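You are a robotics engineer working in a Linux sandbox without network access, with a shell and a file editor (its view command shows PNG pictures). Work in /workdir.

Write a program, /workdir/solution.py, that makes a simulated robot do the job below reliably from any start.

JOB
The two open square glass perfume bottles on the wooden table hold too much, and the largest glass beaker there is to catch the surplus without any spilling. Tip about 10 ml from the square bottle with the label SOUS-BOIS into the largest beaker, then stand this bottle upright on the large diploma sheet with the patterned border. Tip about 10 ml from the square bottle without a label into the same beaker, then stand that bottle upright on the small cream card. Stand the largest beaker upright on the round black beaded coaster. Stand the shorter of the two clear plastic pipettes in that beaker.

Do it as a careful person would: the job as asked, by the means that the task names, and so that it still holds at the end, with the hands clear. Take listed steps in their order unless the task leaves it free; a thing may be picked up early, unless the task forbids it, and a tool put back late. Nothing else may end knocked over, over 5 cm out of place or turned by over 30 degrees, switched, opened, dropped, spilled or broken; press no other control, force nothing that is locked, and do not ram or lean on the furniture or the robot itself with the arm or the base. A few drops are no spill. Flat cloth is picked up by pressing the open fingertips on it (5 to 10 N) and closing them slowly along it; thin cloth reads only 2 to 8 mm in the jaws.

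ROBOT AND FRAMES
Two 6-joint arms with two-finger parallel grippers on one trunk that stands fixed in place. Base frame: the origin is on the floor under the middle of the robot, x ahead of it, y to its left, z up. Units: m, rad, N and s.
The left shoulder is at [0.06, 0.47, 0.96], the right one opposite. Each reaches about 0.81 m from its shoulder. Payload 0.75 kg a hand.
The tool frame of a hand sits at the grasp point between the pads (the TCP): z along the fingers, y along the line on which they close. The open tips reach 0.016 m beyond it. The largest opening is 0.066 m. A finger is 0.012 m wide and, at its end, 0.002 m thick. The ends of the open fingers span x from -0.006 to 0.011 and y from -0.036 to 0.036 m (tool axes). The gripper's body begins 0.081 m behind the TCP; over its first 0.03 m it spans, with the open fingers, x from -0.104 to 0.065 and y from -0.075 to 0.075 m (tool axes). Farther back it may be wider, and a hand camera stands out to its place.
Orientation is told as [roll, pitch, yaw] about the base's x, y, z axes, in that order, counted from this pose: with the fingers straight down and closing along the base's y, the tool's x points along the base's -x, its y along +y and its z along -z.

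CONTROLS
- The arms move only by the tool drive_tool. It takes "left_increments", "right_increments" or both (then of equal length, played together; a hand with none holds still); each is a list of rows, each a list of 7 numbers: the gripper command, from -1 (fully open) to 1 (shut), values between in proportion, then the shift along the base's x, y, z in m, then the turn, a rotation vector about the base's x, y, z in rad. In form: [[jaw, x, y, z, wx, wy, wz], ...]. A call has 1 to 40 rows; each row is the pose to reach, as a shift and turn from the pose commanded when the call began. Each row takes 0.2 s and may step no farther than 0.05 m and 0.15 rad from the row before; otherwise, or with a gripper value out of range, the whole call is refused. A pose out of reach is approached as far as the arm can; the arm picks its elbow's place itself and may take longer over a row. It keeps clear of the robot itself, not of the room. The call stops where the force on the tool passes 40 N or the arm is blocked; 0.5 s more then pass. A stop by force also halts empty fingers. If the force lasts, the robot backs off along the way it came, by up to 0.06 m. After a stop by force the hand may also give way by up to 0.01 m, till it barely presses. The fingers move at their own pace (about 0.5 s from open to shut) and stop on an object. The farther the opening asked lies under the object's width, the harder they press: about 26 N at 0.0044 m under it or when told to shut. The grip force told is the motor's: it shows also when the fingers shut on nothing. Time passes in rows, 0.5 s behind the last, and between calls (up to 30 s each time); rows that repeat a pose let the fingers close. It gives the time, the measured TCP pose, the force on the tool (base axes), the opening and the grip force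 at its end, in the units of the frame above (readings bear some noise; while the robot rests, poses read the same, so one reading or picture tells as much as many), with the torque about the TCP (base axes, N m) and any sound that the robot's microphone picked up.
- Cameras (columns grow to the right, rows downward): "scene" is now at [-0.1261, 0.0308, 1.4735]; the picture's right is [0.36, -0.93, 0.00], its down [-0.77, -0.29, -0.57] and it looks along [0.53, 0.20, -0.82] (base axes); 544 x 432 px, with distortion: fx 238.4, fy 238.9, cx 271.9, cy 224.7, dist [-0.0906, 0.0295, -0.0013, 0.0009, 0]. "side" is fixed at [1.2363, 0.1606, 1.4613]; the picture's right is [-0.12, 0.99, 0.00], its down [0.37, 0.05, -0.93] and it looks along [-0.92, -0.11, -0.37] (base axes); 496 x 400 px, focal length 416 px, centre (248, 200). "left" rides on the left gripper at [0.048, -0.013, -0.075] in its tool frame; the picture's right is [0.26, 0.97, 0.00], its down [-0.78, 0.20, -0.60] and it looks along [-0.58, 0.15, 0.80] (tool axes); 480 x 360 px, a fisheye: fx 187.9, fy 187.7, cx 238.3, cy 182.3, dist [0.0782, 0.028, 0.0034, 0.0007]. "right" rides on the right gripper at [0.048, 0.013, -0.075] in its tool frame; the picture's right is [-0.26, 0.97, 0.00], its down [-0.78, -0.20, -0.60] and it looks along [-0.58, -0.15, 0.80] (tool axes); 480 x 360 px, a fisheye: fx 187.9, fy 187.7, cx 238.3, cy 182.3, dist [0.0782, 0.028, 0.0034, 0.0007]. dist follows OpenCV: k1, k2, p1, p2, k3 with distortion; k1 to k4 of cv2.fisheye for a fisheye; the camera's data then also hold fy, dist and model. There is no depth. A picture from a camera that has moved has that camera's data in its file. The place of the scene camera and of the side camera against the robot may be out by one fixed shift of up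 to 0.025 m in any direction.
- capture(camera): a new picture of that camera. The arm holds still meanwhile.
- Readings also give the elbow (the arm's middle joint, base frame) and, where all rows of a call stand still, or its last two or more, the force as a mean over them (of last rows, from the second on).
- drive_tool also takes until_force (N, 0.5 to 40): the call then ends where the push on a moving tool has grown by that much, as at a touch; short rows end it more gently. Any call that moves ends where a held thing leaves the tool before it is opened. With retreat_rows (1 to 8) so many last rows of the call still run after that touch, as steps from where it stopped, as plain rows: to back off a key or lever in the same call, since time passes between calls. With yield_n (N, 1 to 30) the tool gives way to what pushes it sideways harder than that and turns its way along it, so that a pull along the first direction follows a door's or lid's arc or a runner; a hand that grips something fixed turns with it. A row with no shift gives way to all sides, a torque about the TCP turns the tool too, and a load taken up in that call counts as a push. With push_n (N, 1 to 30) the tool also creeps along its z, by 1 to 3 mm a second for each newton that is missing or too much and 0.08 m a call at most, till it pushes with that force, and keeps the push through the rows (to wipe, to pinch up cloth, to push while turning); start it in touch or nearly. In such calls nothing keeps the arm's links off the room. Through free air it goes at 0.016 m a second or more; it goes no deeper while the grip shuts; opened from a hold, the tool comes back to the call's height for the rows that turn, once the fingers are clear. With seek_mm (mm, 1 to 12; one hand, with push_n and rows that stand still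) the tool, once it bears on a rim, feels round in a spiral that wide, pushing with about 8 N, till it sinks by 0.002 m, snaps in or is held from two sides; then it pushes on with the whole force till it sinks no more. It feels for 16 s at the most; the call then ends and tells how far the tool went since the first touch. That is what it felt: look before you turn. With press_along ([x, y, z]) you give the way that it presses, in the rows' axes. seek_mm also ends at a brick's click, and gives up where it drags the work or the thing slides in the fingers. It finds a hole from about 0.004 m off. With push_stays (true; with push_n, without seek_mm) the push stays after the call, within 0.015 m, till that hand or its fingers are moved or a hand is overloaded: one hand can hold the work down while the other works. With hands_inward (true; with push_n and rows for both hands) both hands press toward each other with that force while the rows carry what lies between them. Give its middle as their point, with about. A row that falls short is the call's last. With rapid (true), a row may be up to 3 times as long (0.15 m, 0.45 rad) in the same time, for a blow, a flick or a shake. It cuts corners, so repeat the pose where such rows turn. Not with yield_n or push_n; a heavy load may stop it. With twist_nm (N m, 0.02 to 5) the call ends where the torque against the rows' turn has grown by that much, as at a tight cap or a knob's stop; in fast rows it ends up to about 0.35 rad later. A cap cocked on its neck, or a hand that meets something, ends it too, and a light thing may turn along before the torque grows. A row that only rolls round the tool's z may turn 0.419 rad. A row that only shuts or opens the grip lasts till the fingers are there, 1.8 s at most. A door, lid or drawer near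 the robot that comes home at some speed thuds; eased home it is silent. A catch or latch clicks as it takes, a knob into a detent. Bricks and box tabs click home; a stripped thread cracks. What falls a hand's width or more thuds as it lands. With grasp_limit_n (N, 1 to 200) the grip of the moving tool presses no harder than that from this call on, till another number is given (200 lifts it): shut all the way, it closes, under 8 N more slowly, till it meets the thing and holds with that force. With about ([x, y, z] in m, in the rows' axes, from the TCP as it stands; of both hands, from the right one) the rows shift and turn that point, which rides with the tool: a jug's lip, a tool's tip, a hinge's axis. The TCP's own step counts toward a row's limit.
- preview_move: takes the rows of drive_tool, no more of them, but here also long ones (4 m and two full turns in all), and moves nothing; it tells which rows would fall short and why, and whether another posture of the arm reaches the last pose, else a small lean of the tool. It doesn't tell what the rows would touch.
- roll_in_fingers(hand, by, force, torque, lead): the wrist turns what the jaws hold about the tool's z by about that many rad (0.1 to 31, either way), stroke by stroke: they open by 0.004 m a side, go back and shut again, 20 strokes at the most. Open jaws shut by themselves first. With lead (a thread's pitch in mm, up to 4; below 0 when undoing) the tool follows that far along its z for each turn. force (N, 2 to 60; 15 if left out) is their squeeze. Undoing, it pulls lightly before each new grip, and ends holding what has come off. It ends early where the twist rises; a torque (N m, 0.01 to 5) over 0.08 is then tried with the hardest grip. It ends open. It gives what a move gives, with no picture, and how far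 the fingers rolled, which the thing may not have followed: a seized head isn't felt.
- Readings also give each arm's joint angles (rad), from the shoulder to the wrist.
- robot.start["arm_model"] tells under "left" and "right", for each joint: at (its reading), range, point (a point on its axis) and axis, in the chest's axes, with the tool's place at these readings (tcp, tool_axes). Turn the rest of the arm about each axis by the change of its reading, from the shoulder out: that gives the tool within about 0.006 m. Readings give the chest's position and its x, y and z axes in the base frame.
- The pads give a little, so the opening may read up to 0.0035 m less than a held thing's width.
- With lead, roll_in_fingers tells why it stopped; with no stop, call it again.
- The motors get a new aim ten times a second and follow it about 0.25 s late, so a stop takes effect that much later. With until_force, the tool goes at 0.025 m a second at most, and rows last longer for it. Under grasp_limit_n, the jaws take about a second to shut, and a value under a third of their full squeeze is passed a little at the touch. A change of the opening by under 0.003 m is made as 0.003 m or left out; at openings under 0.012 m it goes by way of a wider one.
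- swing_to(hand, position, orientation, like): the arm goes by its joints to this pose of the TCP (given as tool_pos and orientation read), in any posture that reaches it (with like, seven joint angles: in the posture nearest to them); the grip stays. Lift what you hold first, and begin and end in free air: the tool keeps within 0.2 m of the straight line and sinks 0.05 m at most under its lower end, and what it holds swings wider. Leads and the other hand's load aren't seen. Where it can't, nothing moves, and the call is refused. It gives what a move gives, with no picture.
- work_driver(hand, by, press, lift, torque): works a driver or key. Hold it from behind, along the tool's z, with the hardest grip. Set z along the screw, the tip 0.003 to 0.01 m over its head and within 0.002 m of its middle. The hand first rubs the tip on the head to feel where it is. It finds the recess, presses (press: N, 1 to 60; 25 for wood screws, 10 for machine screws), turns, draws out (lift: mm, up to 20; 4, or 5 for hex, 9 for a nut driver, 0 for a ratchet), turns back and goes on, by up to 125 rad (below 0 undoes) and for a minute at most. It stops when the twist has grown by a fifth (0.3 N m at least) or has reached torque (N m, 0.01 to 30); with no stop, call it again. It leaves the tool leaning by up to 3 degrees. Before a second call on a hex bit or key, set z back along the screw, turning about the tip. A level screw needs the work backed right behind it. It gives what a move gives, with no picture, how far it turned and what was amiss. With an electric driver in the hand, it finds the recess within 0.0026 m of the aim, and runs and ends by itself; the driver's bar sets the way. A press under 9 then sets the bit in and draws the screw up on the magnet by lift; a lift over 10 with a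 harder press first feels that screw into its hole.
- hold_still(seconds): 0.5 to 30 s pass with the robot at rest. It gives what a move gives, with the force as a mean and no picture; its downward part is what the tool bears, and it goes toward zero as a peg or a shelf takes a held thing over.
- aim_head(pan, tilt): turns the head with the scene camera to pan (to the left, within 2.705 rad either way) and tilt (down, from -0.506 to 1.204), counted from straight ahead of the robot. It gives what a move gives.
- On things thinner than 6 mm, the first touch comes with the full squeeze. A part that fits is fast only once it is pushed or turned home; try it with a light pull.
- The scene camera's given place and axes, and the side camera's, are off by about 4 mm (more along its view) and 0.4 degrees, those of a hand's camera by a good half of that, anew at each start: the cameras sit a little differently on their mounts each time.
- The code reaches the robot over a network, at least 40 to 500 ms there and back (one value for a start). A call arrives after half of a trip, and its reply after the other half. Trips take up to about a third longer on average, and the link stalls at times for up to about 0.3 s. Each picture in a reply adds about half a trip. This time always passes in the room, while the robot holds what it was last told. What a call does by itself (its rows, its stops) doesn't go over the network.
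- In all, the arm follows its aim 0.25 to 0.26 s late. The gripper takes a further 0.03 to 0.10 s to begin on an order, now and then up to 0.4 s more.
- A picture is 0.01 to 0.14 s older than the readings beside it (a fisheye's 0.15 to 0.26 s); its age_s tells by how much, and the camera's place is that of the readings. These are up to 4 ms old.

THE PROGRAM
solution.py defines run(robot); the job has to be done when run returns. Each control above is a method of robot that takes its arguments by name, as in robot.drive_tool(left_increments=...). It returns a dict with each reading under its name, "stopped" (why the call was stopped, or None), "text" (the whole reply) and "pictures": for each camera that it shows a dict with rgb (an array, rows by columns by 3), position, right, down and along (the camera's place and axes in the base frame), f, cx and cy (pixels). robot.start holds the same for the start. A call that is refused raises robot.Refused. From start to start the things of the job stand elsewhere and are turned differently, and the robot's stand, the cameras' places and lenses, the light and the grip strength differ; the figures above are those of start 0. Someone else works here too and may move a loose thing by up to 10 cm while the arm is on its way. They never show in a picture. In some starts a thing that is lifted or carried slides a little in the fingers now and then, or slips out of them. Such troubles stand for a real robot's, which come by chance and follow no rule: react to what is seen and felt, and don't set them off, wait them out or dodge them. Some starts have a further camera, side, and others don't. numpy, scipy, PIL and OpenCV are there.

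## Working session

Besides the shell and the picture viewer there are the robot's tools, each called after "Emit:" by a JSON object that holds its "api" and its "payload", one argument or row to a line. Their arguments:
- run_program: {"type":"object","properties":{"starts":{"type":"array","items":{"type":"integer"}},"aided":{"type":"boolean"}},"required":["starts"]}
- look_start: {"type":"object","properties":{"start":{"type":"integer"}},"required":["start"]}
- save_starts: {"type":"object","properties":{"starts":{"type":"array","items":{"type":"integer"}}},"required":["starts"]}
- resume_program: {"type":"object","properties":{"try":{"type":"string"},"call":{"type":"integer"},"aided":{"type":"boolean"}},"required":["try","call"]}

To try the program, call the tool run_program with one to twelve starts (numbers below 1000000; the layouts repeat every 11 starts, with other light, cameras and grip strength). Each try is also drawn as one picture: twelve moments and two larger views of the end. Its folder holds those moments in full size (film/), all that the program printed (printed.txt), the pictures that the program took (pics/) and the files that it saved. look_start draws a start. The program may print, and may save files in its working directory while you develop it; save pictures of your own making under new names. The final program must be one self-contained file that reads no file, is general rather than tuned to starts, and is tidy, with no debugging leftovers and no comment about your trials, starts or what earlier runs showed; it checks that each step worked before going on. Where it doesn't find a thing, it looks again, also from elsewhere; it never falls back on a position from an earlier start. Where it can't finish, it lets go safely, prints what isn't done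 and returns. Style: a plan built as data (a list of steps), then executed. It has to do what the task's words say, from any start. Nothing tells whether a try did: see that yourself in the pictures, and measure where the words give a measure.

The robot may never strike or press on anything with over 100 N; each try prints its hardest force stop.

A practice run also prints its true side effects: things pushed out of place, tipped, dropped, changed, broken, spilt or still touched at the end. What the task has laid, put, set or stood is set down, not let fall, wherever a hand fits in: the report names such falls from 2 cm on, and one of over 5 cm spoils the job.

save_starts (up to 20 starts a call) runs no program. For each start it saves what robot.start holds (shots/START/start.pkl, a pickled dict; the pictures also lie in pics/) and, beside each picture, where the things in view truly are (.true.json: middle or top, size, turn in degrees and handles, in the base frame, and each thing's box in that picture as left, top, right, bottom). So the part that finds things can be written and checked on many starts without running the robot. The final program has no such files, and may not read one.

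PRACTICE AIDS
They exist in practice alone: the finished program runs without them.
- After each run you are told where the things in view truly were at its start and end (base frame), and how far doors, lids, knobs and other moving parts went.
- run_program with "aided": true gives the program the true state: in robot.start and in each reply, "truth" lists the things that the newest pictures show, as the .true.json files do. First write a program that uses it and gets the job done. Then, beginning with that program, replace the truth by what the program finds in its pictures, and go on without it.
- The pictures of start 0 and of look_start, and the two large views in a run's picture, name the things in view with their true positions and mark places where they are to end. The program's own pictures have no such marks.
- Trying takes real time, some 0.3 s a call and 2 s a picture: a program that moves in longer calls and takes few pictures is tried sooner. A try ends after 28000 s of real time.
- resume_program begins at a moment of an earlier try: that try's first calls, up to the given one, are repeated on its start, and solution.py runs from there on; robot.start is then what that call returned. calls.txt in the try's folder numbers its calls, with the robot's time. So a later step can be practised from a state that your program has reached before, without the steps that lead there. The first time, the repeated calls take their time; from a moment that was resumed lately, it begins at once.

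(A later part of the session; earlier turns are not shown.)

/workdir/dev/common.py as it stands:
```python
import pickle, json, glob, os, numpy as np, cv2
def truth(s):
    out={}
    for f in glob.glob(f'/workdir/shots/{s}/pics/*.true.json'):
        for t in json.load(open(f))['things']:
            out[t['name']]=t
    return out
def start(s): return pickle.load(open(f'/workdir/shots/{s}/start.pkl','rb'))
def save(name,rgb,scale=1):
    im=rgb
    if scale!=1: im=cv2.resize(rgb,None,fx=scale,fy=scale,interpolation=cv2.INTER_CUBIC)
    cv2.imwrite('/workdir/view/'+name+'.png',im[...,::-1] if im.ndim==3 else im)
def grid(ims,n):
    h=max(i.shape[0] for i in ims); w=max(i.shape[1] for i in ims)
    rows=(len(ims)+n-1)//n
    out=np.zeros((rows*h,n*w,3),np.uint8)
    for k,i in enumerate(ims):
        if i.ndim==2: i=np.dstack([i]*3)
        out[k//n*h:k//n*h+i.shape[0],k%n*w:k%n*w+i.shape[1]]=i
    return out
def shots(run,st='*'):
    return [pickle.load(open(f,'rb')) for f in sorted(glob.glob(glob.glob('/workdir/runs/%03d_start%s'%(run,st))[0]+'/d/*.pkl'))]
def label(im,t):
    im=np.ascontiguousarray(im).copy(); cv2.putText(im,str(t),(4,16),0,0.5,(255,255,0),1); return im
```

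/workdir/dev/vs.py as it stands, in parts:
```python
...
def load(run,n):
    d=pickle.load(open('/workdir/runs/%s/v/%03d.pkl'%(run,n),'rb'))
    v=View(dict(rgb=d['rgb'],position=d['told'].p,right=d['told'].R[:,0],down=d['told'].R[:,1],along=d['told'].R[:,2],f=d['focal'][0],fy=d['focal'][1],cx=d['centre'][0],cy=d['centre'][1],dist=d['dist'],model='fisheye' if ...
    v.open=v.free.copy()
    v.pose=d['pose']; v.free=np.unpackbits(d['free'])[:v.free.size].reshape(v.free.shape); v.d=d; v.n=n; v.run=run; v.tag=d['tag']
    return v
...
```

Emit:
{"api": "run_program", "payload": {
  "starts": [2,22,23,24,25,26,27,28,29,30,31,32],
  "aided": true
}}

```text
start 2: the program ran to its end; ended at 529 s after 188 calls; force stops 0; side effects: none; picture: runs/016_start2/film.png
truly, at the start (base frame, m): Sous-Bois perfume bottle middle [0.365, -0.097, 0.975], turned 96.0 degrees; large glass beaker middle [0.477, -0.35, 0.988], turned -90.0 degrees; diploma card middle [0.457, 0.062, 0.94], turned -178.0 degrees; unlabelled perfume bottle middle [0.465, -0.135, 0.975], turned -114.0 degrees; scent test card middle [0.57, -0.24, 0.94], turned -90.0 degrees; beaded black coaster middle [0.45, -0.25, 0.951], turned -90.0 degrees; perfume bottle cap middle [0.4, 0.2, 0.952], turned -90.0 degrees; long plastic pipette middle [0.575, 0.146, 0.947], turned -177.0 degrees
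truly, at the end (base frame, m): Sous-Bois perfume bottle middle [0.411, 0.046, 0.976], turned 47.0 degrees; large glass beaker middle [0.45, -0.253, 0.995], turned 2.0 degrees; diploma card middle [0.457, 0.062, 0.94], turned -178.0 degrees; unlabelled perfume bottle middle [0.571, -0.241, 0.976], turned 151.0 degrees; scent test card middle [0.57, -0.24, 0.94], turned -90.0 degrees; beaded black coaster middle [0.45, -0.251, 0.951], turned -90.0 degrees; perfume bottle cap middle [0.4, 0.2, 0.952], turned -90.0 degrees; long plastic pipette middle [0.575, 0.146, 0.947], turned -177.0 degrees

start 22: the program ran to its end; ended at 655 s after 272 calls; force stops 0; side effects: none; picture: runs/016_start22/film.png
truly, at the start (base frame, m): Sous-Bois perfume bottle middle [0.328, 0.284, 0.975], turned -48.0 degrees; large glass beaker middle [0.427, 0.05, 0.988], turned -90.0 degrees; diploma card middle [0.407, 0.462, 0.94], turned -178.0 degrees; unlabelled perfume bottle middle [0.416, 0.338, 0.975], turned 0.0 degrees; scent test card middle [0.52, 0.16, 0.94], turned -90.0 degrees; beaded black coaster middle [0.394, 0.17, 0.951], turned -176.0 degrees; short plastic pipette middle [0.442, 0.001, 0.945], turned -90.0 degrees; perfume bottle cap middle [0.35, 0.6, 0.952], turned -90.0 degrees; long plastic pipette middle [0.525, 0.546, 0.947], turned -177.0 degrees; small glass funnel middle [0.606, 0.417, 0.985], turned -90.0 degrees; long glass funnel middle [0.675, 0.413, 1.045], turned -90.0 degrees
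truly, at the end (base frame, m): Sous-Bois perfume bottle middle [0.408, 0.46, 0.976], turned 0.0 degrees; large glass beaker middle [0.392, 0.169, 0.995], turned -6.0 degrees; diploma card middle [0.407, 0.461, 0.94], turned -178.0 degrees; unlabelled perfume bottle middle [0.522, 0.157, 0.976], turned -60.0 degrees; scent test card middle [0.52, 0.16, 0.94], turned -90.0 degrees; beaded black coaster middle [0.394, 0.17, 0.951], turned -176.0 degrees; short plastic pipette middle [0.399, 0.158, 1.017], turned 60.0 degrees; perfume bottle cap middle [0.35, 0.6, 0.952], turned -90.0 degrees; long plastic pipette middle [0.525, 0.546, 0.947], turned -177.0 degrees; small glass funnel middle [0.606, 0.417, 0.985], turned -90.0 degrees; long glass funnel middle [0.675, 0.413, 1.045], turned -90.0 degrees

start 23: the program ran to its end; ended at 734 s after 290 calls; force stops 0; side effects: none; picture: runs/016_start23/film.png
truly, at the start (base frame, m): Sous-Bois perfume bottle middle [0.289, 0.018, 0.975], turned -41.0 degrees; large glass beaker middle [0.377, -0.2, 0.988], turned -90.0 degrees; diploma card middle [0.357, 0.212, 0.94], turned -178.0 degrees; unlabelled perfume bottle middle [0.354, 0.098, 0.975], turned 157.0 degrees; scent test card middle [0.47, -0.09, 0.94], turned -90.0 degrees; beaded black coaster middle [0.35, -0.1, 0.951], turned -90.0 degrees; short plastic pipette middle [0.392, -0.249, 0.945], turned -90.0 degrees; perfume bottle cap middle [0.3, 0.35, 0.952], turned -90.0 degrees; long plastic pipette middle [0.475, 0.296, 0.947], turned -177.0 degrees; small glass funnel middle [0.556, 0.167, 0.985], turned -90.0 degrees
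truly, at the end (base frame, m): Sous-Bois perfume bottle middle [0.359, 0.21, 0.976], turned -177.0 degrees; large glass beaker middle [0.349, -0.103, 0.995], turned -85.0 degrees; diploma card middle [0.357, 0.211, 0.94], turned -178.0 degrees; unlabelled perfume bottle middle [0.47, -0.093, 0.976], turned -31.0 degrees; scent test card middle [0.47, -0.09, 0.94], turned -90.0 degrees; beaded black coaster middle [0.349, -0.102, 0.951], turned -90.0 degrees; short plastic pipette middle [0.362, -0.102, 1.018], turned 151.0 degrees; perfume bottle cap middle [0.3, 0.35, 0.952], turned -90.0 degrees; long plastic pipette middle [0.475, 0.296, 0.947], turned -177.0 degrees

start 24: the program ran to its end; ended at 509 s after 199 calls; force stops 0; side effects: none; picture: runs/016_start24/film.png
truly, at the start (base frame, m): Sous-Bois perfume bottle middle [0.365, -0.097, 0.975], turned 96.0 degrees; large glass beaker middle [0.477, -0.35, 0.988], turned -90.0 degrees; diploma card middle [0.457, 0.062, 0.94], turned -178.0 degrees; unlabelled perfume bottle middle [0.465, -0.135, 0.975], turned -114.0 degrees; scent test card middle [0.57, -0.24, 0.94], turned -90.0 degrees; beaded black coaster middle [0.45, -0.25, 0.951], turned -90.0 degrees; short plastic pipette middle [0.492, -0.399, 0.945], turned -90.0 degrees; perfume bottle cap middle [0.4, 0.2, 0.952], turned -90.0 degrees; long plastic pipette middle [0.575, 0.146, 0.947], turned -177.0 degrees
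truly, at the end (base frame, m): Sous-Bois perfume bottle middle [0.411, 0.044, 0.976], turned 46.0 degrees; large glass beaker middle [0.448, -0.254, 0.995], turned -3.0 degrees; diploma card middle [0.457, 0.062, 0.94], turned -178.0 degrees; unlabelled perfume bottle middle [0.572, -0.241, 0.976], turned 149.0 degrees; scent test card middle [0.57, -0.24, 0.94], turned -90.0 degrees; beaded black coaster middle [0.449, -0.252, 0.951], turned -90.0 degrees; short plastic pipette middle [0.459, -0.261, 1.017], turned 47.0 degrees; perfume bottle cap middle [0.4, 0.2, 0.952], turned -90.0 degrees; long plastic pipette middle [0.575, 0.146, 0.947], turned -177.0 degrees

start 25: the program ran to its end; ended at 725 s after 249 calls; force stops 0; side effects: none; picture: runs/016_start25/film.png
truly, at the start (base frame, m): Sous-Bois perfume bottle middle [0.339, 0.031, 0.975], turned -178.0 degrees; large glass beaker middle [0.377, -0.2, 0.988], turned -90.0 degrees; diploma card middle [0.357, 0.212, 0.94], turned -178.0 degrees; unlabelled perfume bottle middle [0.45, 0.062, 0.975], turned 12.0 degrees; scent test card middle [0.47, -0.09, 0.94], turned -90.0 degrees; beaded black coaster middle [0.341, -0.069, 0.951], turned -85.0 degrees; short plastic pipette middle [0.392, -0.249, 0.945], turned -90.0 degrees; perfume bottle cap middle [0.3, 0.35, 0.952], turned -90.0 degrees; long plastic pipette middle [0.475, 0.296, 0.947], turned -177.0 degrees; small glass funnel middle [0.556, 0.167, 0.985], turned -90.0 degrees
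truly, at the end (base frame, m): Sous-Bois perfume bottle middle [0.312, 0.192, 0.976], turned -117.0 degrees; large glass beaker middle [0.344, -0.071, 0.995], turned 158.0 degrees; diploma card middle [0.356, 0.212, 0.94], turned -178.0 degrees; unlabelled perfume bottle middle [0.47, -0.092, 0.976], turned -14.0 degrees; scent test card middle [0.47, -0.09, 0.94], turned -90.0 degrees; beaded black coaster middle [0.341, -0.069, 0.951], turned -85.0 degrees; short plastic pipette middle [0.353, -0.061, 1.018], turned 139.0 degrees; perfume bottle cap middle [0.3, 0.35, 0.952], turned -90.0 degrees; long plastic pipette middle [0.475, 0.296, 0.947], turned -177.0 degrees

start 26: the program ran to its end; ended at 755 s after 291 calls; force stops 0; side effects: none; picture: runs/016_start26/film.png
truly, at the start (base frame, m): Sous-Bois perfume bottle middle [0.343, 0.347, 0.975], turned 52.0 degrees; large glass beaker middle [0.427, 0.05, 0.988], turned -90.0 degrees; diploma card middle [0.407, 0.462, 0.94], turned -178.0 degrees; unlabelled perfume bottle middle [0.433, 0.291, 0.975], turned 123.0 degrees; scent test card middle [0.52, 0.16, 0.94], turned -90.0 degrees; beaded black coaster middle [0.4, 0.15, 0.951], turned -90.0 degrees; short plastic pipette middle [0.442, 0.001, 0.945], turned -90.0 degrees; perfume bottle cap middle [0.35, 0.6, 0.952], turned -90.0 degrees; long plastic pipette middle [0.525, 0.546, 0.947], turned -177.0 degrees; small glass funnel middle [0.606, 0.417, 0.985], turned -90.0 degrees; long glass funnel middle [0.675, 0.413, 1.045], turned -90.0 degrees
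truly, at the end (base frame, m): Sous-Bois perfume bottle middle [0.408, 0.462, 0.976], turned 2.0 degrees; large glass beaker middle [0.402, 0.152, 0.995], turned -179.0 degrees; diploma card middle [0.407, 0.461, 0.94], turned -178.0 degrees; unlabelled perfume bottle middle [0.52, 0.16, 0.976], turned 120.0 degrees; scent test card middle [0.52, 0.16, 0.94], turned -90.0 degrees; beaded black coaster middle [0.4, 0.15, 0.951], turned -90.0 degrees; short plastic pipette middle [0.391, 0.145, 1.017], turned 121.0 degrees; perfume bottle cap middle [0.35, 0.6, 0.952], turned -90.0 degrees; long plastic pipette middle [0.525, 0.546, 0.947], turned -177.0 degrees; small glass funnel middle [0.606, 0.417, 0.985], turned -90.0 degrees; long glass funnel middle [0.675, 0.413, 1.045], turned -90.0 degrees

start 27: the program ran to its end; ended at 453 s after 179 calls; force stops 0; side effects: none; picture: runs/016_start27/film.png
truly, at the start (base frame, m): Sous-Bois perfume bottle middle [0.375, 0.266, 0.975], turned -108.0 degrees; large glass beaker middle [0.358, -0.072, 0.988], turned 3.0 degrees; diploma card middle [0.407, 0.462, 0.94], turned -178.0 degrees; unlabelled perfume bottle middle [0.421, 0.344, 0.975], turned -73.0 degrees; scent test card middle [0.52, 0.16, 0.94], turned -90.0 degrees; beaded black coaster middle [0.4, 0.15, 0.951], turned -90.0 degrees; short plastic pipette middle [0.442, 0.001, 0.945], turned -90.0 degrees; perfume bottle cap middle [0.35, 0.6, 0.952], turned -90.0 degrees; long plastic pipette middle [0.525, 0.546, 0.947], turned -177.0 degrees; small glass funnel middle [0.606, 0.417, 0.985], turned -90.0 degrees; long glass funnel middle [0.675, 0.413, 1.045], turned -90.0 degrees
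truly, at the end (base frame, m): Sous-Bois perfume bottle middle [0.408, 0.463, 0.976], turned -134.0 degrees; large glass beaker middle [0.399, 0.151, 0.995], turned -77.0 degrees; diploma card middle [0.407, 0.461, 0.94], turned -178.0 degrees; unlabelled perfume bottle middle [0.52, 0.159, 0.976], turned 105.0 degrees; scent test card middle [0.52, 0.16, 0.94], turned -90.0 degrees; beaded black coaster middle [0.4, 0.15, 0.951], turned -90.0 degrees; short plastic pipette middle [0.399, 0.138, 1.018], turned 6.0 degrees; perfume bottle cap middle [0.35, 0.6, 0.952], turned -90.0 degrees; long plastic pipette middle [0.525, 0.546, 0.947], turned -177.0 degrees; small glass funnel middle [0.606, 0.417, 0.985], turned -90.0 degrees; long glass funnel middle [0.675, 0.413, 1.045], turned -90.0 degrees

start 28: the program ran to its end; ended at 664 s after 253 calls; force stops 4, the hardest at 40 N; side effects: none; picture: runs/016_start28/film.png
truly, at the start (base frame, m): Sous-Bois perfume bottle middle [0.388, -0.036, 0.975], turned -103.0 degrees; large glass beaker middle [0.427, -0.25, 0.988], turned -90.0 degrees; diploma card middle [0.407, 0.162, 0.94], turned -178.0 degrees; unlabelled perfume bottle middle [0.383, 0.047, 0.975], turned -6.0 degrees; scent test card middle [0.52, -0.14, 0.94], turned -90.0 degrees; beaded black coaster middle [0.4, -0.15, 0.951], turned -90.0 degrees; short plastic pipette middle [0.442, -0.299, 0.945], turned -90.0 degrees; perfume bottle cap middle [0.35, 0.3, 0.952], turned -90.0 degrees; long plastic pipette middle [0.525, 0.246, 0.947], turned -177.0 degrees
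truly, at the end (base frame, m): Sous-Bois perfume bottle middle [0.359, 0.16, 0.976], turned -117.0 degrees; large glass beaker middle [0.397, -0.152, 0.995], turned 99.0 degrees; diploma card middle [0.407, 0.162, 0.94], turned -178.0 degrees; unlabelled perfume bottle middle [0.519, -0.141, 0.976], turned -29.0 degrees; scent test card middle [0.52, -0.14, 0.94], turned -90.0 degrees; beaded black coaster middle [0.399, -0.151, 0.951], turned -90.0 degrees; short plastic pipette middle [0.409, -0.152, 1.018], turned 109.0 degrees; perfume bottle cap middle [0.35, 0.3, 0.952], turned -90.0 degrees; long plastic pipette middle [0.525, 0.246, 0.947], turned -177.0 degrees

start 29: the program ran to its end; ended at 653 s after 230 calls; force stops 0; side effects: none; picture: runs/016_start29/film.png
truly, at the start (base frame, m): Sous-Bois perfume bottle middle [0.274, 0.01, 0.975], turned -40.0 degrees; large glass beaker middle [0.377, -0.2, 0.988], turned -90.0 degrees; diploma card middle [0.357, 0.212, 0.94], turned -178.0 degrees; unlabelled perfume bottle middle [0.366, 0.03, 0.975], turned -16.0 degrees; scent test card middle [0.47, -0.09, 0.94], turned -90.0 degrees; beaded black coaster middle [0.35, -0.1, 0.951], turned -90.0 degrees; short plastic pipette middle [0.392, -0.249, 0.945], turned -90.0 degrees; perfume bottle cap middle [0.3, 0.35, 0.952], turned -90.0 degrees; long plastic pipette middle [0.475, 0.296, 0.947], turned -177.0 degrees; small glass funnel middle [0.556, 0.167, 0.985], turned -90.0 degrees
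truly, at the end (base frame, m): Sous-Bois perfume bottle middle [0.311, 0.194, 0.976], turned -103.0 degrees; large glass beaker middle [0.35, -0.097, 0.995], turned 89.0 degrees; diploma card middle [0.356, 0.212, 0.94], turned -178.0 degrees; unlabelled perfume bottle middle [0.468, -0.089, 0.976], turned 151.0 degrees; scent test card middle [0.47, -0.09, 0.94], turned -90.0 degrees; beaded black coaster middle [0.35, -0.1, 0.951], turned -90.0 degrees; perfume bottle cap middle [0.3, 0.35, 0.952], turned -90.0 degrees; long plastic pipette middle [0.475, 0.296, 0.947], turned -177.0 degrees

start 30: the program ran to its end; ended at 508 s after 184 calls; force stops 0; side effects: none; picture: runs/016_start30/film.png
truly, at the start (base frame, m): Sous-Bois perfume bottle middle [0.283, 0.249, 0.975], turned 30.0 degrees; large glass beaker middle [0.377, 0.0, 0.988], turned -90.0 degrees; diploma card middle [0.357, 0.412, 0.94], turned -178.0 degrees; unlabelled perfume bottle middle [0.364, 0.257, 0.975], turned 98.0 degrees; scent test card middle [0.47, 0.11, 0.94], turned -90.0 degrees; beaded black coaster middle [0.35, 0.1, 0.951], turned -90.0 degrees; short plastic pipette middle [0.392, -0.049, 0.945], turned -90.0 degrees; perfume bottle cap middle [0.3, 0.55, 0.952], turned -90.0 degrees; long plastic pipette middle [0.475, 0.496, 0.947], turned -177.0 degrees; small glass funnel middle [0.556, 0.367, 0.985], turned -90.0 degrees; long glass funnel middle [0.625, 0.363, 1.045], turned -90.0 degrees
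truly, at the end (base frame, m): Sous-Bois perfume bottle middle [0.358, 0.41, 0.976], turned 1.0 degrees; large glass beaker middle [0.353, 0.1, 0.995], turned -152.0 degrees; diploma card middle [0.357, 0.411, 0.94], turned -178.0 degrees; unlabelled perfume bottle middle [0.472, 0.108, 0.976], turned 135.0 degrees; scent test card middle [0.47, 0.11, 0.94], turned -90.0 degrees; beaded black coaster middle [0.35, 0.1, 0.951], turned -90.0 degrees; short plastic pipette middle [0.353, 0.087, 1.018], turned -153.0 degrees; perfume bottle cap middle [0.3, 0.55, 0.952], turned -90.0 degrees; long plastic pipette middle [0.475, 0.496, 0.947], turned -177.0 degrees; small glass funnel middle [0.556, 0.367, 0.985], turned -90.0 degrees; long glass funnel middle [0.625, 0.363, 1.045], turned -90.0 degrees

start 31: the program ran to its end; ended at 535 s after 186 calls; force stops 0; side effects: none; picture: runs/016_start31/film.png
truly, at the start (base frame, m): Sous-Bois perfume bottle middle [0.302, 0.212, 0.975], turned 162.0 degrees; large glass beaker middle [0.377, 0.0, 0.988], turned -90.0 degrees; diploma card middle [0.357, 0.412, 0.94], turned -178.0 degrees; unlabelled perfume bottle middle [0.389, 0.248, 0.975], turned 102.0 degrees; scent test card middle [0.47, 0.11, 0.94], turned -90.0 degrees; beaded black coaster middle [0.35, 0.1, 0.951], turned -90.0 degrees; short plastic pipette middle [0.392, -0.049, 0.945], turned -90.0 degrees; perfume bottle cap middle [0.3, 0.55, 0.952], turned -90.0 degrees; long plastic pipette middle [0.475, 0.496, 0.947], turned -177.0 degrees; small glass funnel middle [0.556, 0.367, 0.985], turned -90.0 degrees; long glass funnel middle [0.625, 0.363, 1.045], turned -90.0 degrees
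truly, at the end (base frame, m): Sous-Bois perfume bottle middle [0.359, 0.412, 0.976], turned -178.0 degrees; large glass beaker middle [0.353, 0.099, 0.995], turned 8.0 degrees; diploma card middle [0.357, 0.411, 0.94], turned -178.0 degrees; unlabelled perfume bottle middle [0.471, 0.107, 0.976], turned 104.0 degrees; scent test card middle [0.47, 0.11, 0.94], turned -90.0 degrees; beaded black coaster middle [0.353, 0.1, 0.951], turned -90.0 degrees; short plastic pipette middle [0.352, 0.087, 1.018], turned -169.0 degrees; perfume bottle cap middle [0.3, 0.55, 0.952], turned -90.0 degrees; long plastic pipette middle [0.475, 0.496, 0.947], turned -177.0 degrees; small glass funnel middle [0.556, 0.367, 0.985], turned -90.0 degrees; long glass funnel middle [0.625, 0.363, 1.045], turned -90.0 degrees

start 32: the program ran to its end; ended at 545 s after 200 calls; force stops 0; side effects: none; picture: runs/016_start32/film.png
truly, at the start (base frame, m): Sous-Bois perfume bottle middle [0.284, 0.259, 0.975], turned -80.0 degrees; large glass beaker middle [0.377, 0.0, 0.988], turned -90.0 degrees; diploma card middle [0.357, 0.412, 0.94], turned -178.0 degrees; unlabelled perfume bottle middle [0.366, 0.218, 0.975], turned 75.0 degrees; scent test card middle [0.47, 0.11, 0.94], turned -90.0 degrees; beaded black coaster middle [0.35, 0.1, 0.951], turned -90.0 degrees; short plastic pipette middle [0.392, -0.049, 0.945], turned -90.0 degrees; perfume bottle cap middle [0.3, 0.55, 0.952], turned -90.0 degrees; long plastic pipette middle [0.475, 0.496, 0.947], turned -177.0 degrees; small glass funnel middle [0.556, 0.367, 0.985], turned -90.0 degrees; long glass funnel middle [0.625, 0.363, 1.045], turned -90.0 degrees
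truly, at the end (base frame, m): Sous-Bois perfume bottle middle [0.357, 0.412, 0.976], turned 2.0 degrees; large glass beaker middle [0.352, 0.101, 0.995], turned 10.0 degrees; diploma card middle [0.357, 0.411, 0.94], turned -178.0 degrees; unlabelled perfume bottle middle [0.47, 0.107, 0.976], turned -60.0 degrees; scent test card middle [0.47, 0.11, 0.94], turned -90.0 degrees; beaded black coaster middle [0.35, 0.1, 0.951], turned -90.0 degrees; short plastic pipette middle [0.354, 0.088, 1.018], turned -167.0 degrees; perfume bottle cap middle [0.3, 0.55, 0.952], turned -90.0 degrees; long plastic pipette middle [0.475, 0.496, 0.947], turned -177.0 degrees; small glass funnel middle [0.556, 0.367, 0.985], turned -90.0 degrees; long glass funnel middle [0.625, 0.363, 1.045], turned -90.0 degrees
```

```bash
cd /workdir/runs; for s in 2 22 23 24 25 26 27 28 29 30 31 32; do echo "== $s: $(grep GAUGE 016_start$s/log.txt | awk '{printf "%s/%s ",$(NF-4),$NF}')"; grep -E 'Error|STOPPED|Not done|  find|^Setback|INJECT|empty gap' 016_start$s/log.txt | sed -E 's/ +/ /g' | cut -c1-110; done; cat 016_start*/force.txt | python3 -c "
import sys,numpy as np
d=np.array([[float(x) for x in l.split()[2:]] for l in sys.stdin])
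for lo,hi in (0,.4),(.4,.45),(.45,.5),(.5,.55),(.55,.6),(.6,.65),(.65,.7),(.7,.8),(.8,1),(1,3):
    m=d[(d[:,0]>=lo)&(d[:,0]<hi)]
    if len(m): print(lo,hi,len(m),'max %.0f p90 %.0f'%(m[:,1].max(),np.percentile(m[:,1],90)),'stops',m[:,2].sum())
"; awk '$5==1' 016_start28/force.txt
```

```text
== 2: 32.3/0.0 22.1/10.2 41.3/0.0 31.1/10.1 
== 22: 31.9/0.0 22.7/9.3 40.9/0.0 31.6/9.3 
[ 48 159 527] INJECT slip labelled bottle
[ 52 168 549] empty gap 0.0
Setback: injected slip.
[ 58 174 574] find labelled bottle
Setback: the labelled bottle isn't where it was.
[ 165 417 1744] INJECT slip beaker
[ 169 426 1774] empty gap 0.0
Setback: injected slip.
[ 175 433 1802] find beaker
Setback: the beaker isn't where it was.
[ 221 536 2103] INJECT slip short pipette
[ 225 546 2128] empty gap 0.0
Setback: injected slip.
[ 231 553 2147] find short pipette
Setback: the short pipette isn't where it was.
== 23: 31.9/0.0 21.5/10.4 33.1/0.0 23.4/9.7 
[ 118 325 1231] INJECT slip plain bottle
[ 122 334 1267] empty gap 0.0
Setback: injected slip.
[ 128 340 1293] find plain bottle
Setback: the plain bottle isn't where it was.
[ 220 582 2195] INJECT slip beaker
[ 224 591 2217] empty gap 0.0
Setback: injected slip.
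Setback: the beaker isn't where it was.
Setback: the beaker isn't where it was.
== 24: 31.7/0.0 20.6/11.1 36.8/0.0 27.1/9.7 
Setback: the beaker isn't where it was.
== 25: 32.4/0.0 22.5/9.9 38.2/0.0 38.2/0.0 27.4/10.8 
[ 39 108 374] INJECT move labelled bottle [0.338 0.032 0.94 ] -> [0.334 0.092 0.94 ]
[ 42 140 444] find labelled bottle
Setback: the labelled bottle isn't where it was.
[ 99 278 1076] find labelled bottle
[ 109 311 1187] INJECT move beaker [ 0.378 -0.198 0.94 ] -> [ 0.293 -0.177 0.94 ]
[ 129 361 1353] find beaker
Setback: the beaker isn't where it was.
[ 179 540 2102] INJECT move coaster [ 0.34 -0.067 0.94 ] -> [0.371 0.003 0.94 ]
[ 182 547 2118] find coaster
Setback: the coaster isn't where it was.
== 26: 32.5/0.0 32.6/-0.1 25.5/7.0 22.4/10.1 37.7/0.0 28.3/9.4 
[ 56 176 605] find beaker
Setback: the beaker isn't where it was.
[ 116 321 1535] INJECT move plain bottle [0.429 0.294 0.943] -> [0.49 0.308 0.943]
[ 119 325 1553] find plain bottle
Setback: the plain bottle isn't where it was.
[ 160 427 2076] INJECT move card [0.518 0.165 0.943] -> [0.533 0.261 0.943]
[ 186 494 2347] find card
Setback: the card isn't where it was.
[ 238 602 2694] INJECT move short pipette [0.442 0.005 0.943] -> [0.5 0.039 0.943]
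[ 241 608 2710] find short pipette
Setback: the short pipette isn't where it was.
[ 256 650 2788] find plain bottle
== 27: 30.9/0.0 19.3/11.5 38.4/0.0 27.7/10.8 
== 28: 31.7/0.0 21.6/10.2 40.4/0.0 29.8/10.7 
[ 39 114 385] INJECT move plain bottle [0.376 0.046 0.941] -> [0.448 0.024 0.941]
[ 43 155 455] find plain bottle
Setback: the plain bottle isn't where it was.
[ 117 333 1221] STOPPED stopped in row 7 (right hand): the force on the tool passed its limit at 40 N (the rea
Setback: the right arm stopped: stopped in row 7 (right hand): the force on the tool passed its limit at 40 N 
[ 120 341 1255] STOPPED stopped in row 6 (right hand): the force on the tool passed its limit at 40 N (the rea
Setback: the right arm stopped: stopped in row 6 (right hand): the force on the tool passed its limit at 40 N 
[ 123 349 1287] STOPPED stopped in row 5 (right hand): the force on the tool passed its limit at 40 N (the rea
Setback: the right arm stopped: stopped in row 5 (right hand): the force on the tool passed its limit at 40 N 
[ 126 357 1317] STOPPED stopped in row 6 (right hand): the force on the tool passed its limit at 40 N (the rea
Setback: the right arm stopped: stopped in row 6 (right hand): the force on the tool passed its limit at 40 N 
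[ 200 528 2009] INJECT slip short pipette
[ 204 539 2036] empty gap 0.0
Setback: injected slip.
[ 210 546 2060] find short pipette
Setback: the short pipette isn't where it was.
== 29: 32.0/0.0 22.5/9.5 40.4/0.0 28.9/11.5 
== 30: 32.5/0.0 23.2/9.3 33.2/0.0 24.1/9.2 
== 31: 30.1/0.0 14.3/15.8 33.0/0.0 24.4/8.6 
== 32: 32.4/0.0 23.2/9.2 37.8/0.0 28.7/9.1 
[ 87 265 1020] find labelled bottle
0.4 0.45 4 max 37 p90 36 stops 3.0
0.45 0.5 8 max 38 p90 37 stops 1.0
0.5 0.55 17 max 37 p90 33 stops 0.0
0.55 0.6 45 max 34 p90 32 stops 0.0
0.6 0.65 33 max 34 p90 31 stops 0.0
0.65 0.7 36 max 30 p90 28 stops 0.0
0.7 0.8 148 max 30 p90 27 stops 0.0
0.8 1 367 max 29 p90 25 stops 0.0
1 3 1156 max 26 p90 21 stops 0.0
117 right 0.428 34.5 1
120 right 0.428 13.1 1
123 right 0.447 22.3 1
126 right 0.453 35.9 1
```

View /workdir/runs/016_start29/film.png

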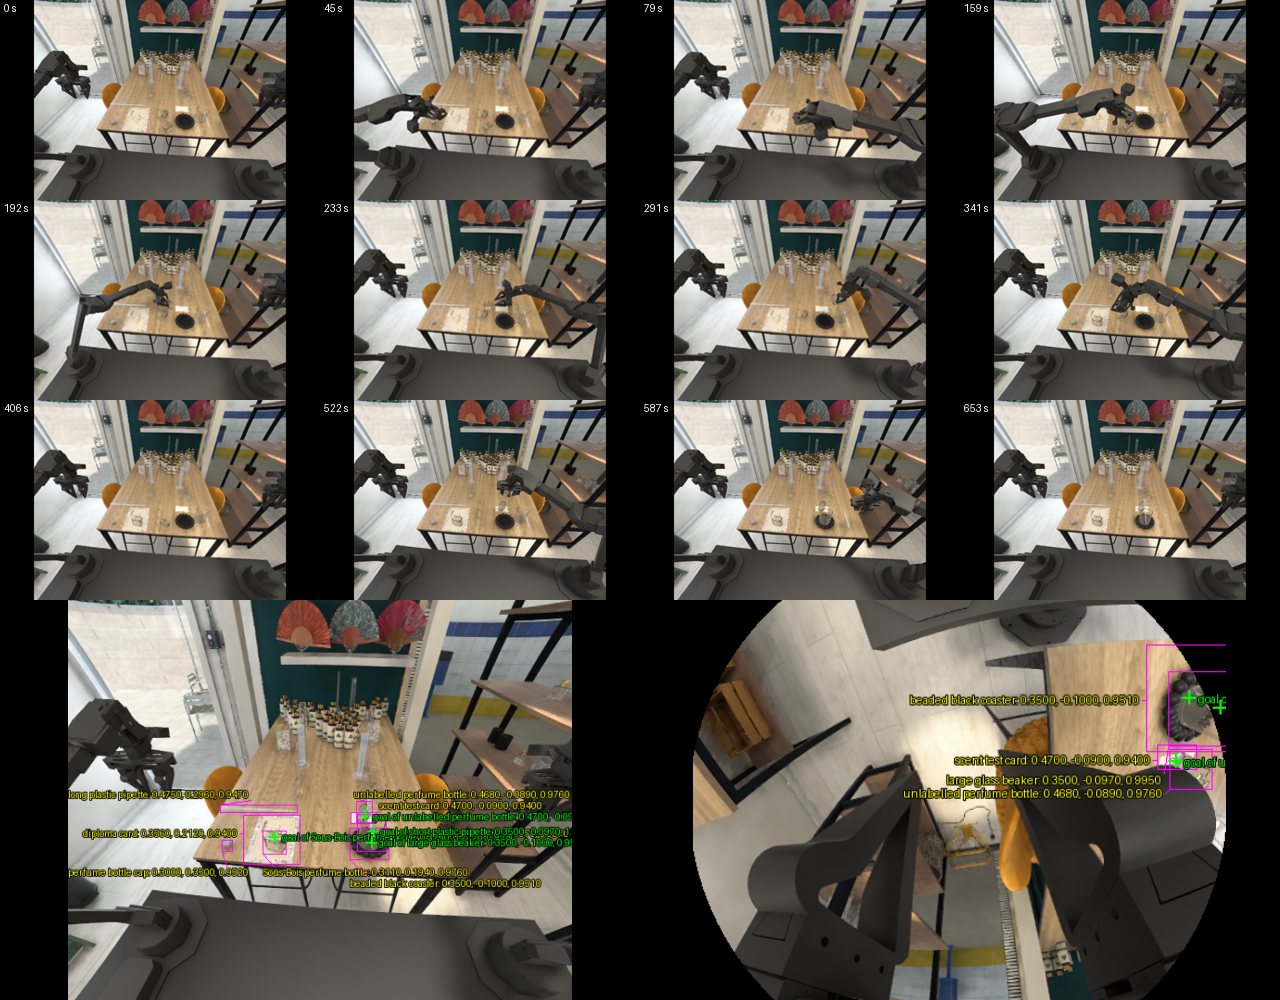

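```bash
cd /workdir/runs; for r in 016_start31 016_start26; do echo "== $r"; grep -E 'held err|took|hold fit|reached|STOPPED|station| tip ' $r/log.txt | sed -E 's/(left|right) \[[^]]*\]//; s/ +/ /g' | cut -c1-130 | head -32; done; for s in 2 29; do tail -8 016_start$s/log.txt | cut -c1-150; done
cd /workdir/dev; cat > t_s1.py <<'EOF'
import sol,pickle,glob,sys
from common import *
def L(r,n): return pickle.load(open('/workdir/runs/%s/v/%03d.pkl'%(r,n),'rb'))
if __name__=='__main__':
    ims=[]
    for a in sys.argv[2:]:
        r,ns=a.split(':')
        for n in ns.split(','):
            n=int(n)
            if n<0: n+=len(glob.glob('/workdir/runs/%s/v/*'%r))
            ims.append(label(L(r,n)['rgb'],'%s %d'%(r,n)))
    save(sys.argv[1],grid(ims,3))
EOF
python t_s1.py s1 016_start2:-2 016_start29:-2
```

```text
== 016_start31
[ 48 162 467] took with left pitch 60 gap 0.0338 [-0. 0. 0.037]
[ 50 179 527] station az 105 [-0.077 0.093 0.01 ] ease 0.97 backdrop 0.035
[ 52 180 537] look 2 held err [ 7. -21. -19.] tilt 50.4 true 50 yaw 106 true -75.0 gap 0.0338
[ 54 183 548] look 3 held err [ 8. -22. -16.] tilt 56.0 true 56 yaw 105 true -75.0 gap 0.0338
[ 56 185 560] look 4 held err [ 8. -24. -14.] tilt 61.1 true 61 yaw 105 true -76.0 gap 0.0338
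[ 56 185 561] hold fit 0.38 change [ -4.5 1.3 -19. 0. -4.5 -0.6] ml [29.6 30.2 30.4]
[ 56 185 561] tip 1.839
[ 60 200 743] reached 102.5
[ 64 208 800] look 6 held err [ 4. -5. -10.] tilt 50.8 true 55 yaw 105 true -75.0 gap 0.0338
[ 66 211 815] look 7 held err [ 4. -5. -9.] tilt 55.4 true 59 yaw 105 true -74.0 gap 0.0338
[ 68 213 829] look 8 held err [ 4. -6. -9.] tilt 60.8 true 65 yaw 105 true -74.0 gap 0.0338
[ 68 213 830] hold fit 0.62 change [ 5.6 -0.1 -9.5 0.3 6.3 0.1] ml [14.8 14.3 13.7]
[ 71 233 944] look 9 held err [ 6. -3. -0.] tilt 14.3 true 12 yaw -30 true 149.0 gap 0.0338
[ 92 280 1142] took with left pitch 60 gap 0.0336 [-0. 0. 0.04]
[ 94 305 1233] station az 105 [-0.077 0.093 0.01 ] ease 0.97 backdrop 0.035
[ 96 306 1241] look 15 held err [ 3. -2. 0.] tilt 50.4 true 51 yaw 105 true -75.0 gap 0.0336
[ 98 309 1251] look 16 held err [ 3. -1. -0.] tilt 55.6 true 56 yaw 105 true -76.0 gap 0.0336
[ 100 311 1261] look 17 held err [ 2. -1. -0.] tilt 61.0 true 61 yaw 105 true -76.0 gap 0.0336
[ 100 311 1262] hold fit 0.56 change [-0.4 0.8 0.1 0.2 0.3 -0.2] ml [33.2 32.9 32.9]
[ 100 311 1262] tip 1.781
[ 104 325 1386] reached 99.4
[ 108 334 1445] look 19 held err [ 3. 0. -4.] tilt 50.6 true 50 yaw 105 true -75.0 gap 0.0336
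[ 110 336 1456] look 20 held err [ 3. -1. -4.] tilt 55.2 true 54 yaw 105 true -75.0 gap 0.0336
[ 112 339 1467] look 21 held err [ 4. -1. -4.] tilt 61.2 true 60 yaw 105 true -75.0 gap 0.0336
[ 112 339 1469] hold fit 0.53 change [ 3.6 0.1 -2.2 0.2 -0.5 0.6] ml [24.4 24.4 24.2]
[ 115 358 1528] look 22 held err [ 3. -3. -1.] tilt 6.9 true 7 yaw -30 true 149.0 gap 0.0336
[ 139 405 1671] took with left pitch 60 gap 0.0062 [-0.017 0.03 0.083]
[ 141 412 1700] look 28 held err [ 7. -0. -0.] tilt 3.3 true 4 yaw -165 true -166.0 gap 0.0062
[ 167 477 1895] took with right pitch 55 gap 0.0115 [-0.057 0. 0.019]
[ 169 481 1908] look 34 held err [ 2. -0. -2.] tilt 91.0 true 89 yaw 30 true -60.0 gap 0.0115
== 016_start26
[ 48 162 525] took with left pitch 60 gap 0.0335 [-0.001 0. 0.038]
[ 49 171 566] station az 105 [-0.086 0.049 0.01 ] ease 0.97 backdrop 0.035
[ 51 173 577] look 2 held err [ 2. -3. -1.] tilt 50.1 true 50 yaw 106 true 104.0 gap 0.0335
[ 53 174 587] look 3 held err [ 2. -2. 0.] tilt 56.0 true 56 yaw 105 true 104.0 gap 0.0335
[ 55 176 598] look 4 held err [ 3. -2. -0.] tilt 61.1 true 61 yaw 105 true 103.0 gap 0.0335
[ 55 176 599] hold fit 0.50 change [-1.8 0.4 -0.6 0. 0.1 -0.2] ml [32.7 32.6 32.2]
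[ 55 176 599] tip 1.791
[ 58 184 638] look 6 held err [ 3. 1. -0.] tilt 55.2 true 55 yaw 104 true 103.0 gap 0.0335
[ 60 196 695] look 7 held err [ 5. -2. -2.] tilt 53.5 true 54 yaw 44 true 42.0 gap 0.0335
[ 62 201 721] look 8 held err [ 3. -2. -2.] tilt 12.5 true 13 yaw 15 true 13.0 gap 0.0335
[ 64 207 752] look 9 held err [ 4. -3. -4.] tilt 3.1 true 4 yaw -45 true -47.0 gap 0.0335
[ 69 226 835] station az 165 [-0.049 0.086 0.01 ] ease 0.35 backdrop 0.035
[ 71 227 846] look 11 held err [ 3. -3. -3.] tilt 50.6 true 49 yaw 164 true 163.0 gap 0.0335
[ 73 229 858] look 12 held err [ 3. -2. -3.] tilt 55.5 true 54 yaw 165 true 163.0 gap 0.0335
[ 75 231 870] look 13 held err [ 3. -2. -3.] tilt 60.9 true 60 yaw 165 true 164.0 gap 0.0335
[ 75 231 871] hold fit 0.53 change [-0.2 -0.1 0.3 -0. 0.1 -0.2] ml [33. 32.5 32.4]
[ 75 231 871] tip 1.791
[ 79 244 1016] reached 99.9
[ 83 252 1128] look 15 held err [ 2. -2. -4.] tilt 51.2 true 50 yaw 165 true 164.0 gap 0.0335
[ 85 253 1143] look 16 held err [ 2. -2. -3.] tilt 54.7 true 53 yaw 165 true 164.0 gap 0.0335
[ 87 255 1157] look 17 held err [ 3. -2. -3.] tilt 61.1 true 60 yaw 165 true 164.0 gap 0.0335
[ 87 255 1158] hold fit 0.56 change [ 0. -0. -0. -0.1 0.1 -0.2] ml [25.5 25.5 25.5]
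[ 87 255 1158] tip 1.832
[ 91 268 1274] reached 102.4
[ 95 276 1340] look 19 held err [ 3. -3. -3.] tilt 50.6 true 49 yaw 165 true 164.0 gap 0.0335
[ 97 278 1351] look 20 held err [ 2. -3. -3.] tilt 55.4 true 54 yaw 164 true 164.0 gap 0.0335
[ 99 280 1361] look 21 held err [ 3. -3. -3.] tilt 60.8 true 59 yaw 165 true 164.0 gap 0.0335
[ 99 280 1362] hold fit 0.54 change [ 0.1 -0. -0.2 -0.1 0.1 -0.1] ml [22. 22.4 22.6]
[ 103 301 1446] look 22 held err [ 9. -2. -4.] tilt 12.8 true 12 yaw 0 true -1.0 gap 0.0335
[ 140 380 1737] took with left pitch 65 gap 0.0335 [0.001 0. 0.037]
[ 142 396 1804] station az 165 [-0.049 0.086 0.01 ] ease 0.73 backdrop 0.035
[ 144 398 1812] look 35 held err [ 2. -2. -4.] tilt 50.3 true 50 yaw 164 true -14.0 gap 0.0335
[ 186   518 2036]    look 39 right [ 0.393 -0.218  1.165] 
[ 187   518 2041]    presence ['coaster'] fit 0.66 share 1.00 off [-3. -5.]
[ 187   518 2041]    presence ['beaker'] fit 0.52 share 1.00 off [-4. -7.]
[ 187   518 2041]    presence [] fit 0.55 share 1.00 off None
[ 187   518 2041]    presence ['plain bottle'] fit 0.53 share 1.00 off [-3. -7.]
[ 187   518 2041]    shows_pipette
[ 187   518 2041]      True
[ 188   529 2065]  end
[ 225   639 2415]      set [('short pipette', array([ 0.36 , -0.095,  1.02 ]), -165), ('beaker', array([ 0.346, -0.099,  0.947]), 104), ('labelled bot
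[ 227   641 2423]    look 44 right [ 0.284 -0.103  1.163] 
[ 228   641 2426]    presence ['coaster'] fit 0.74 share 1.00 off [ 4. -0.]
[ 228   641 2427]    presence ['beaker'] fit 0.55 share 1.00 off [4. 2.]
[ 228   641 2427]    presence ['plain bottle'] fit 0.50 share 1.00 off [4. 1.]
[ 228   641 2427]    shows_pipette
[ 228   641 2427]      True
[ 230   653 2446]  end
```

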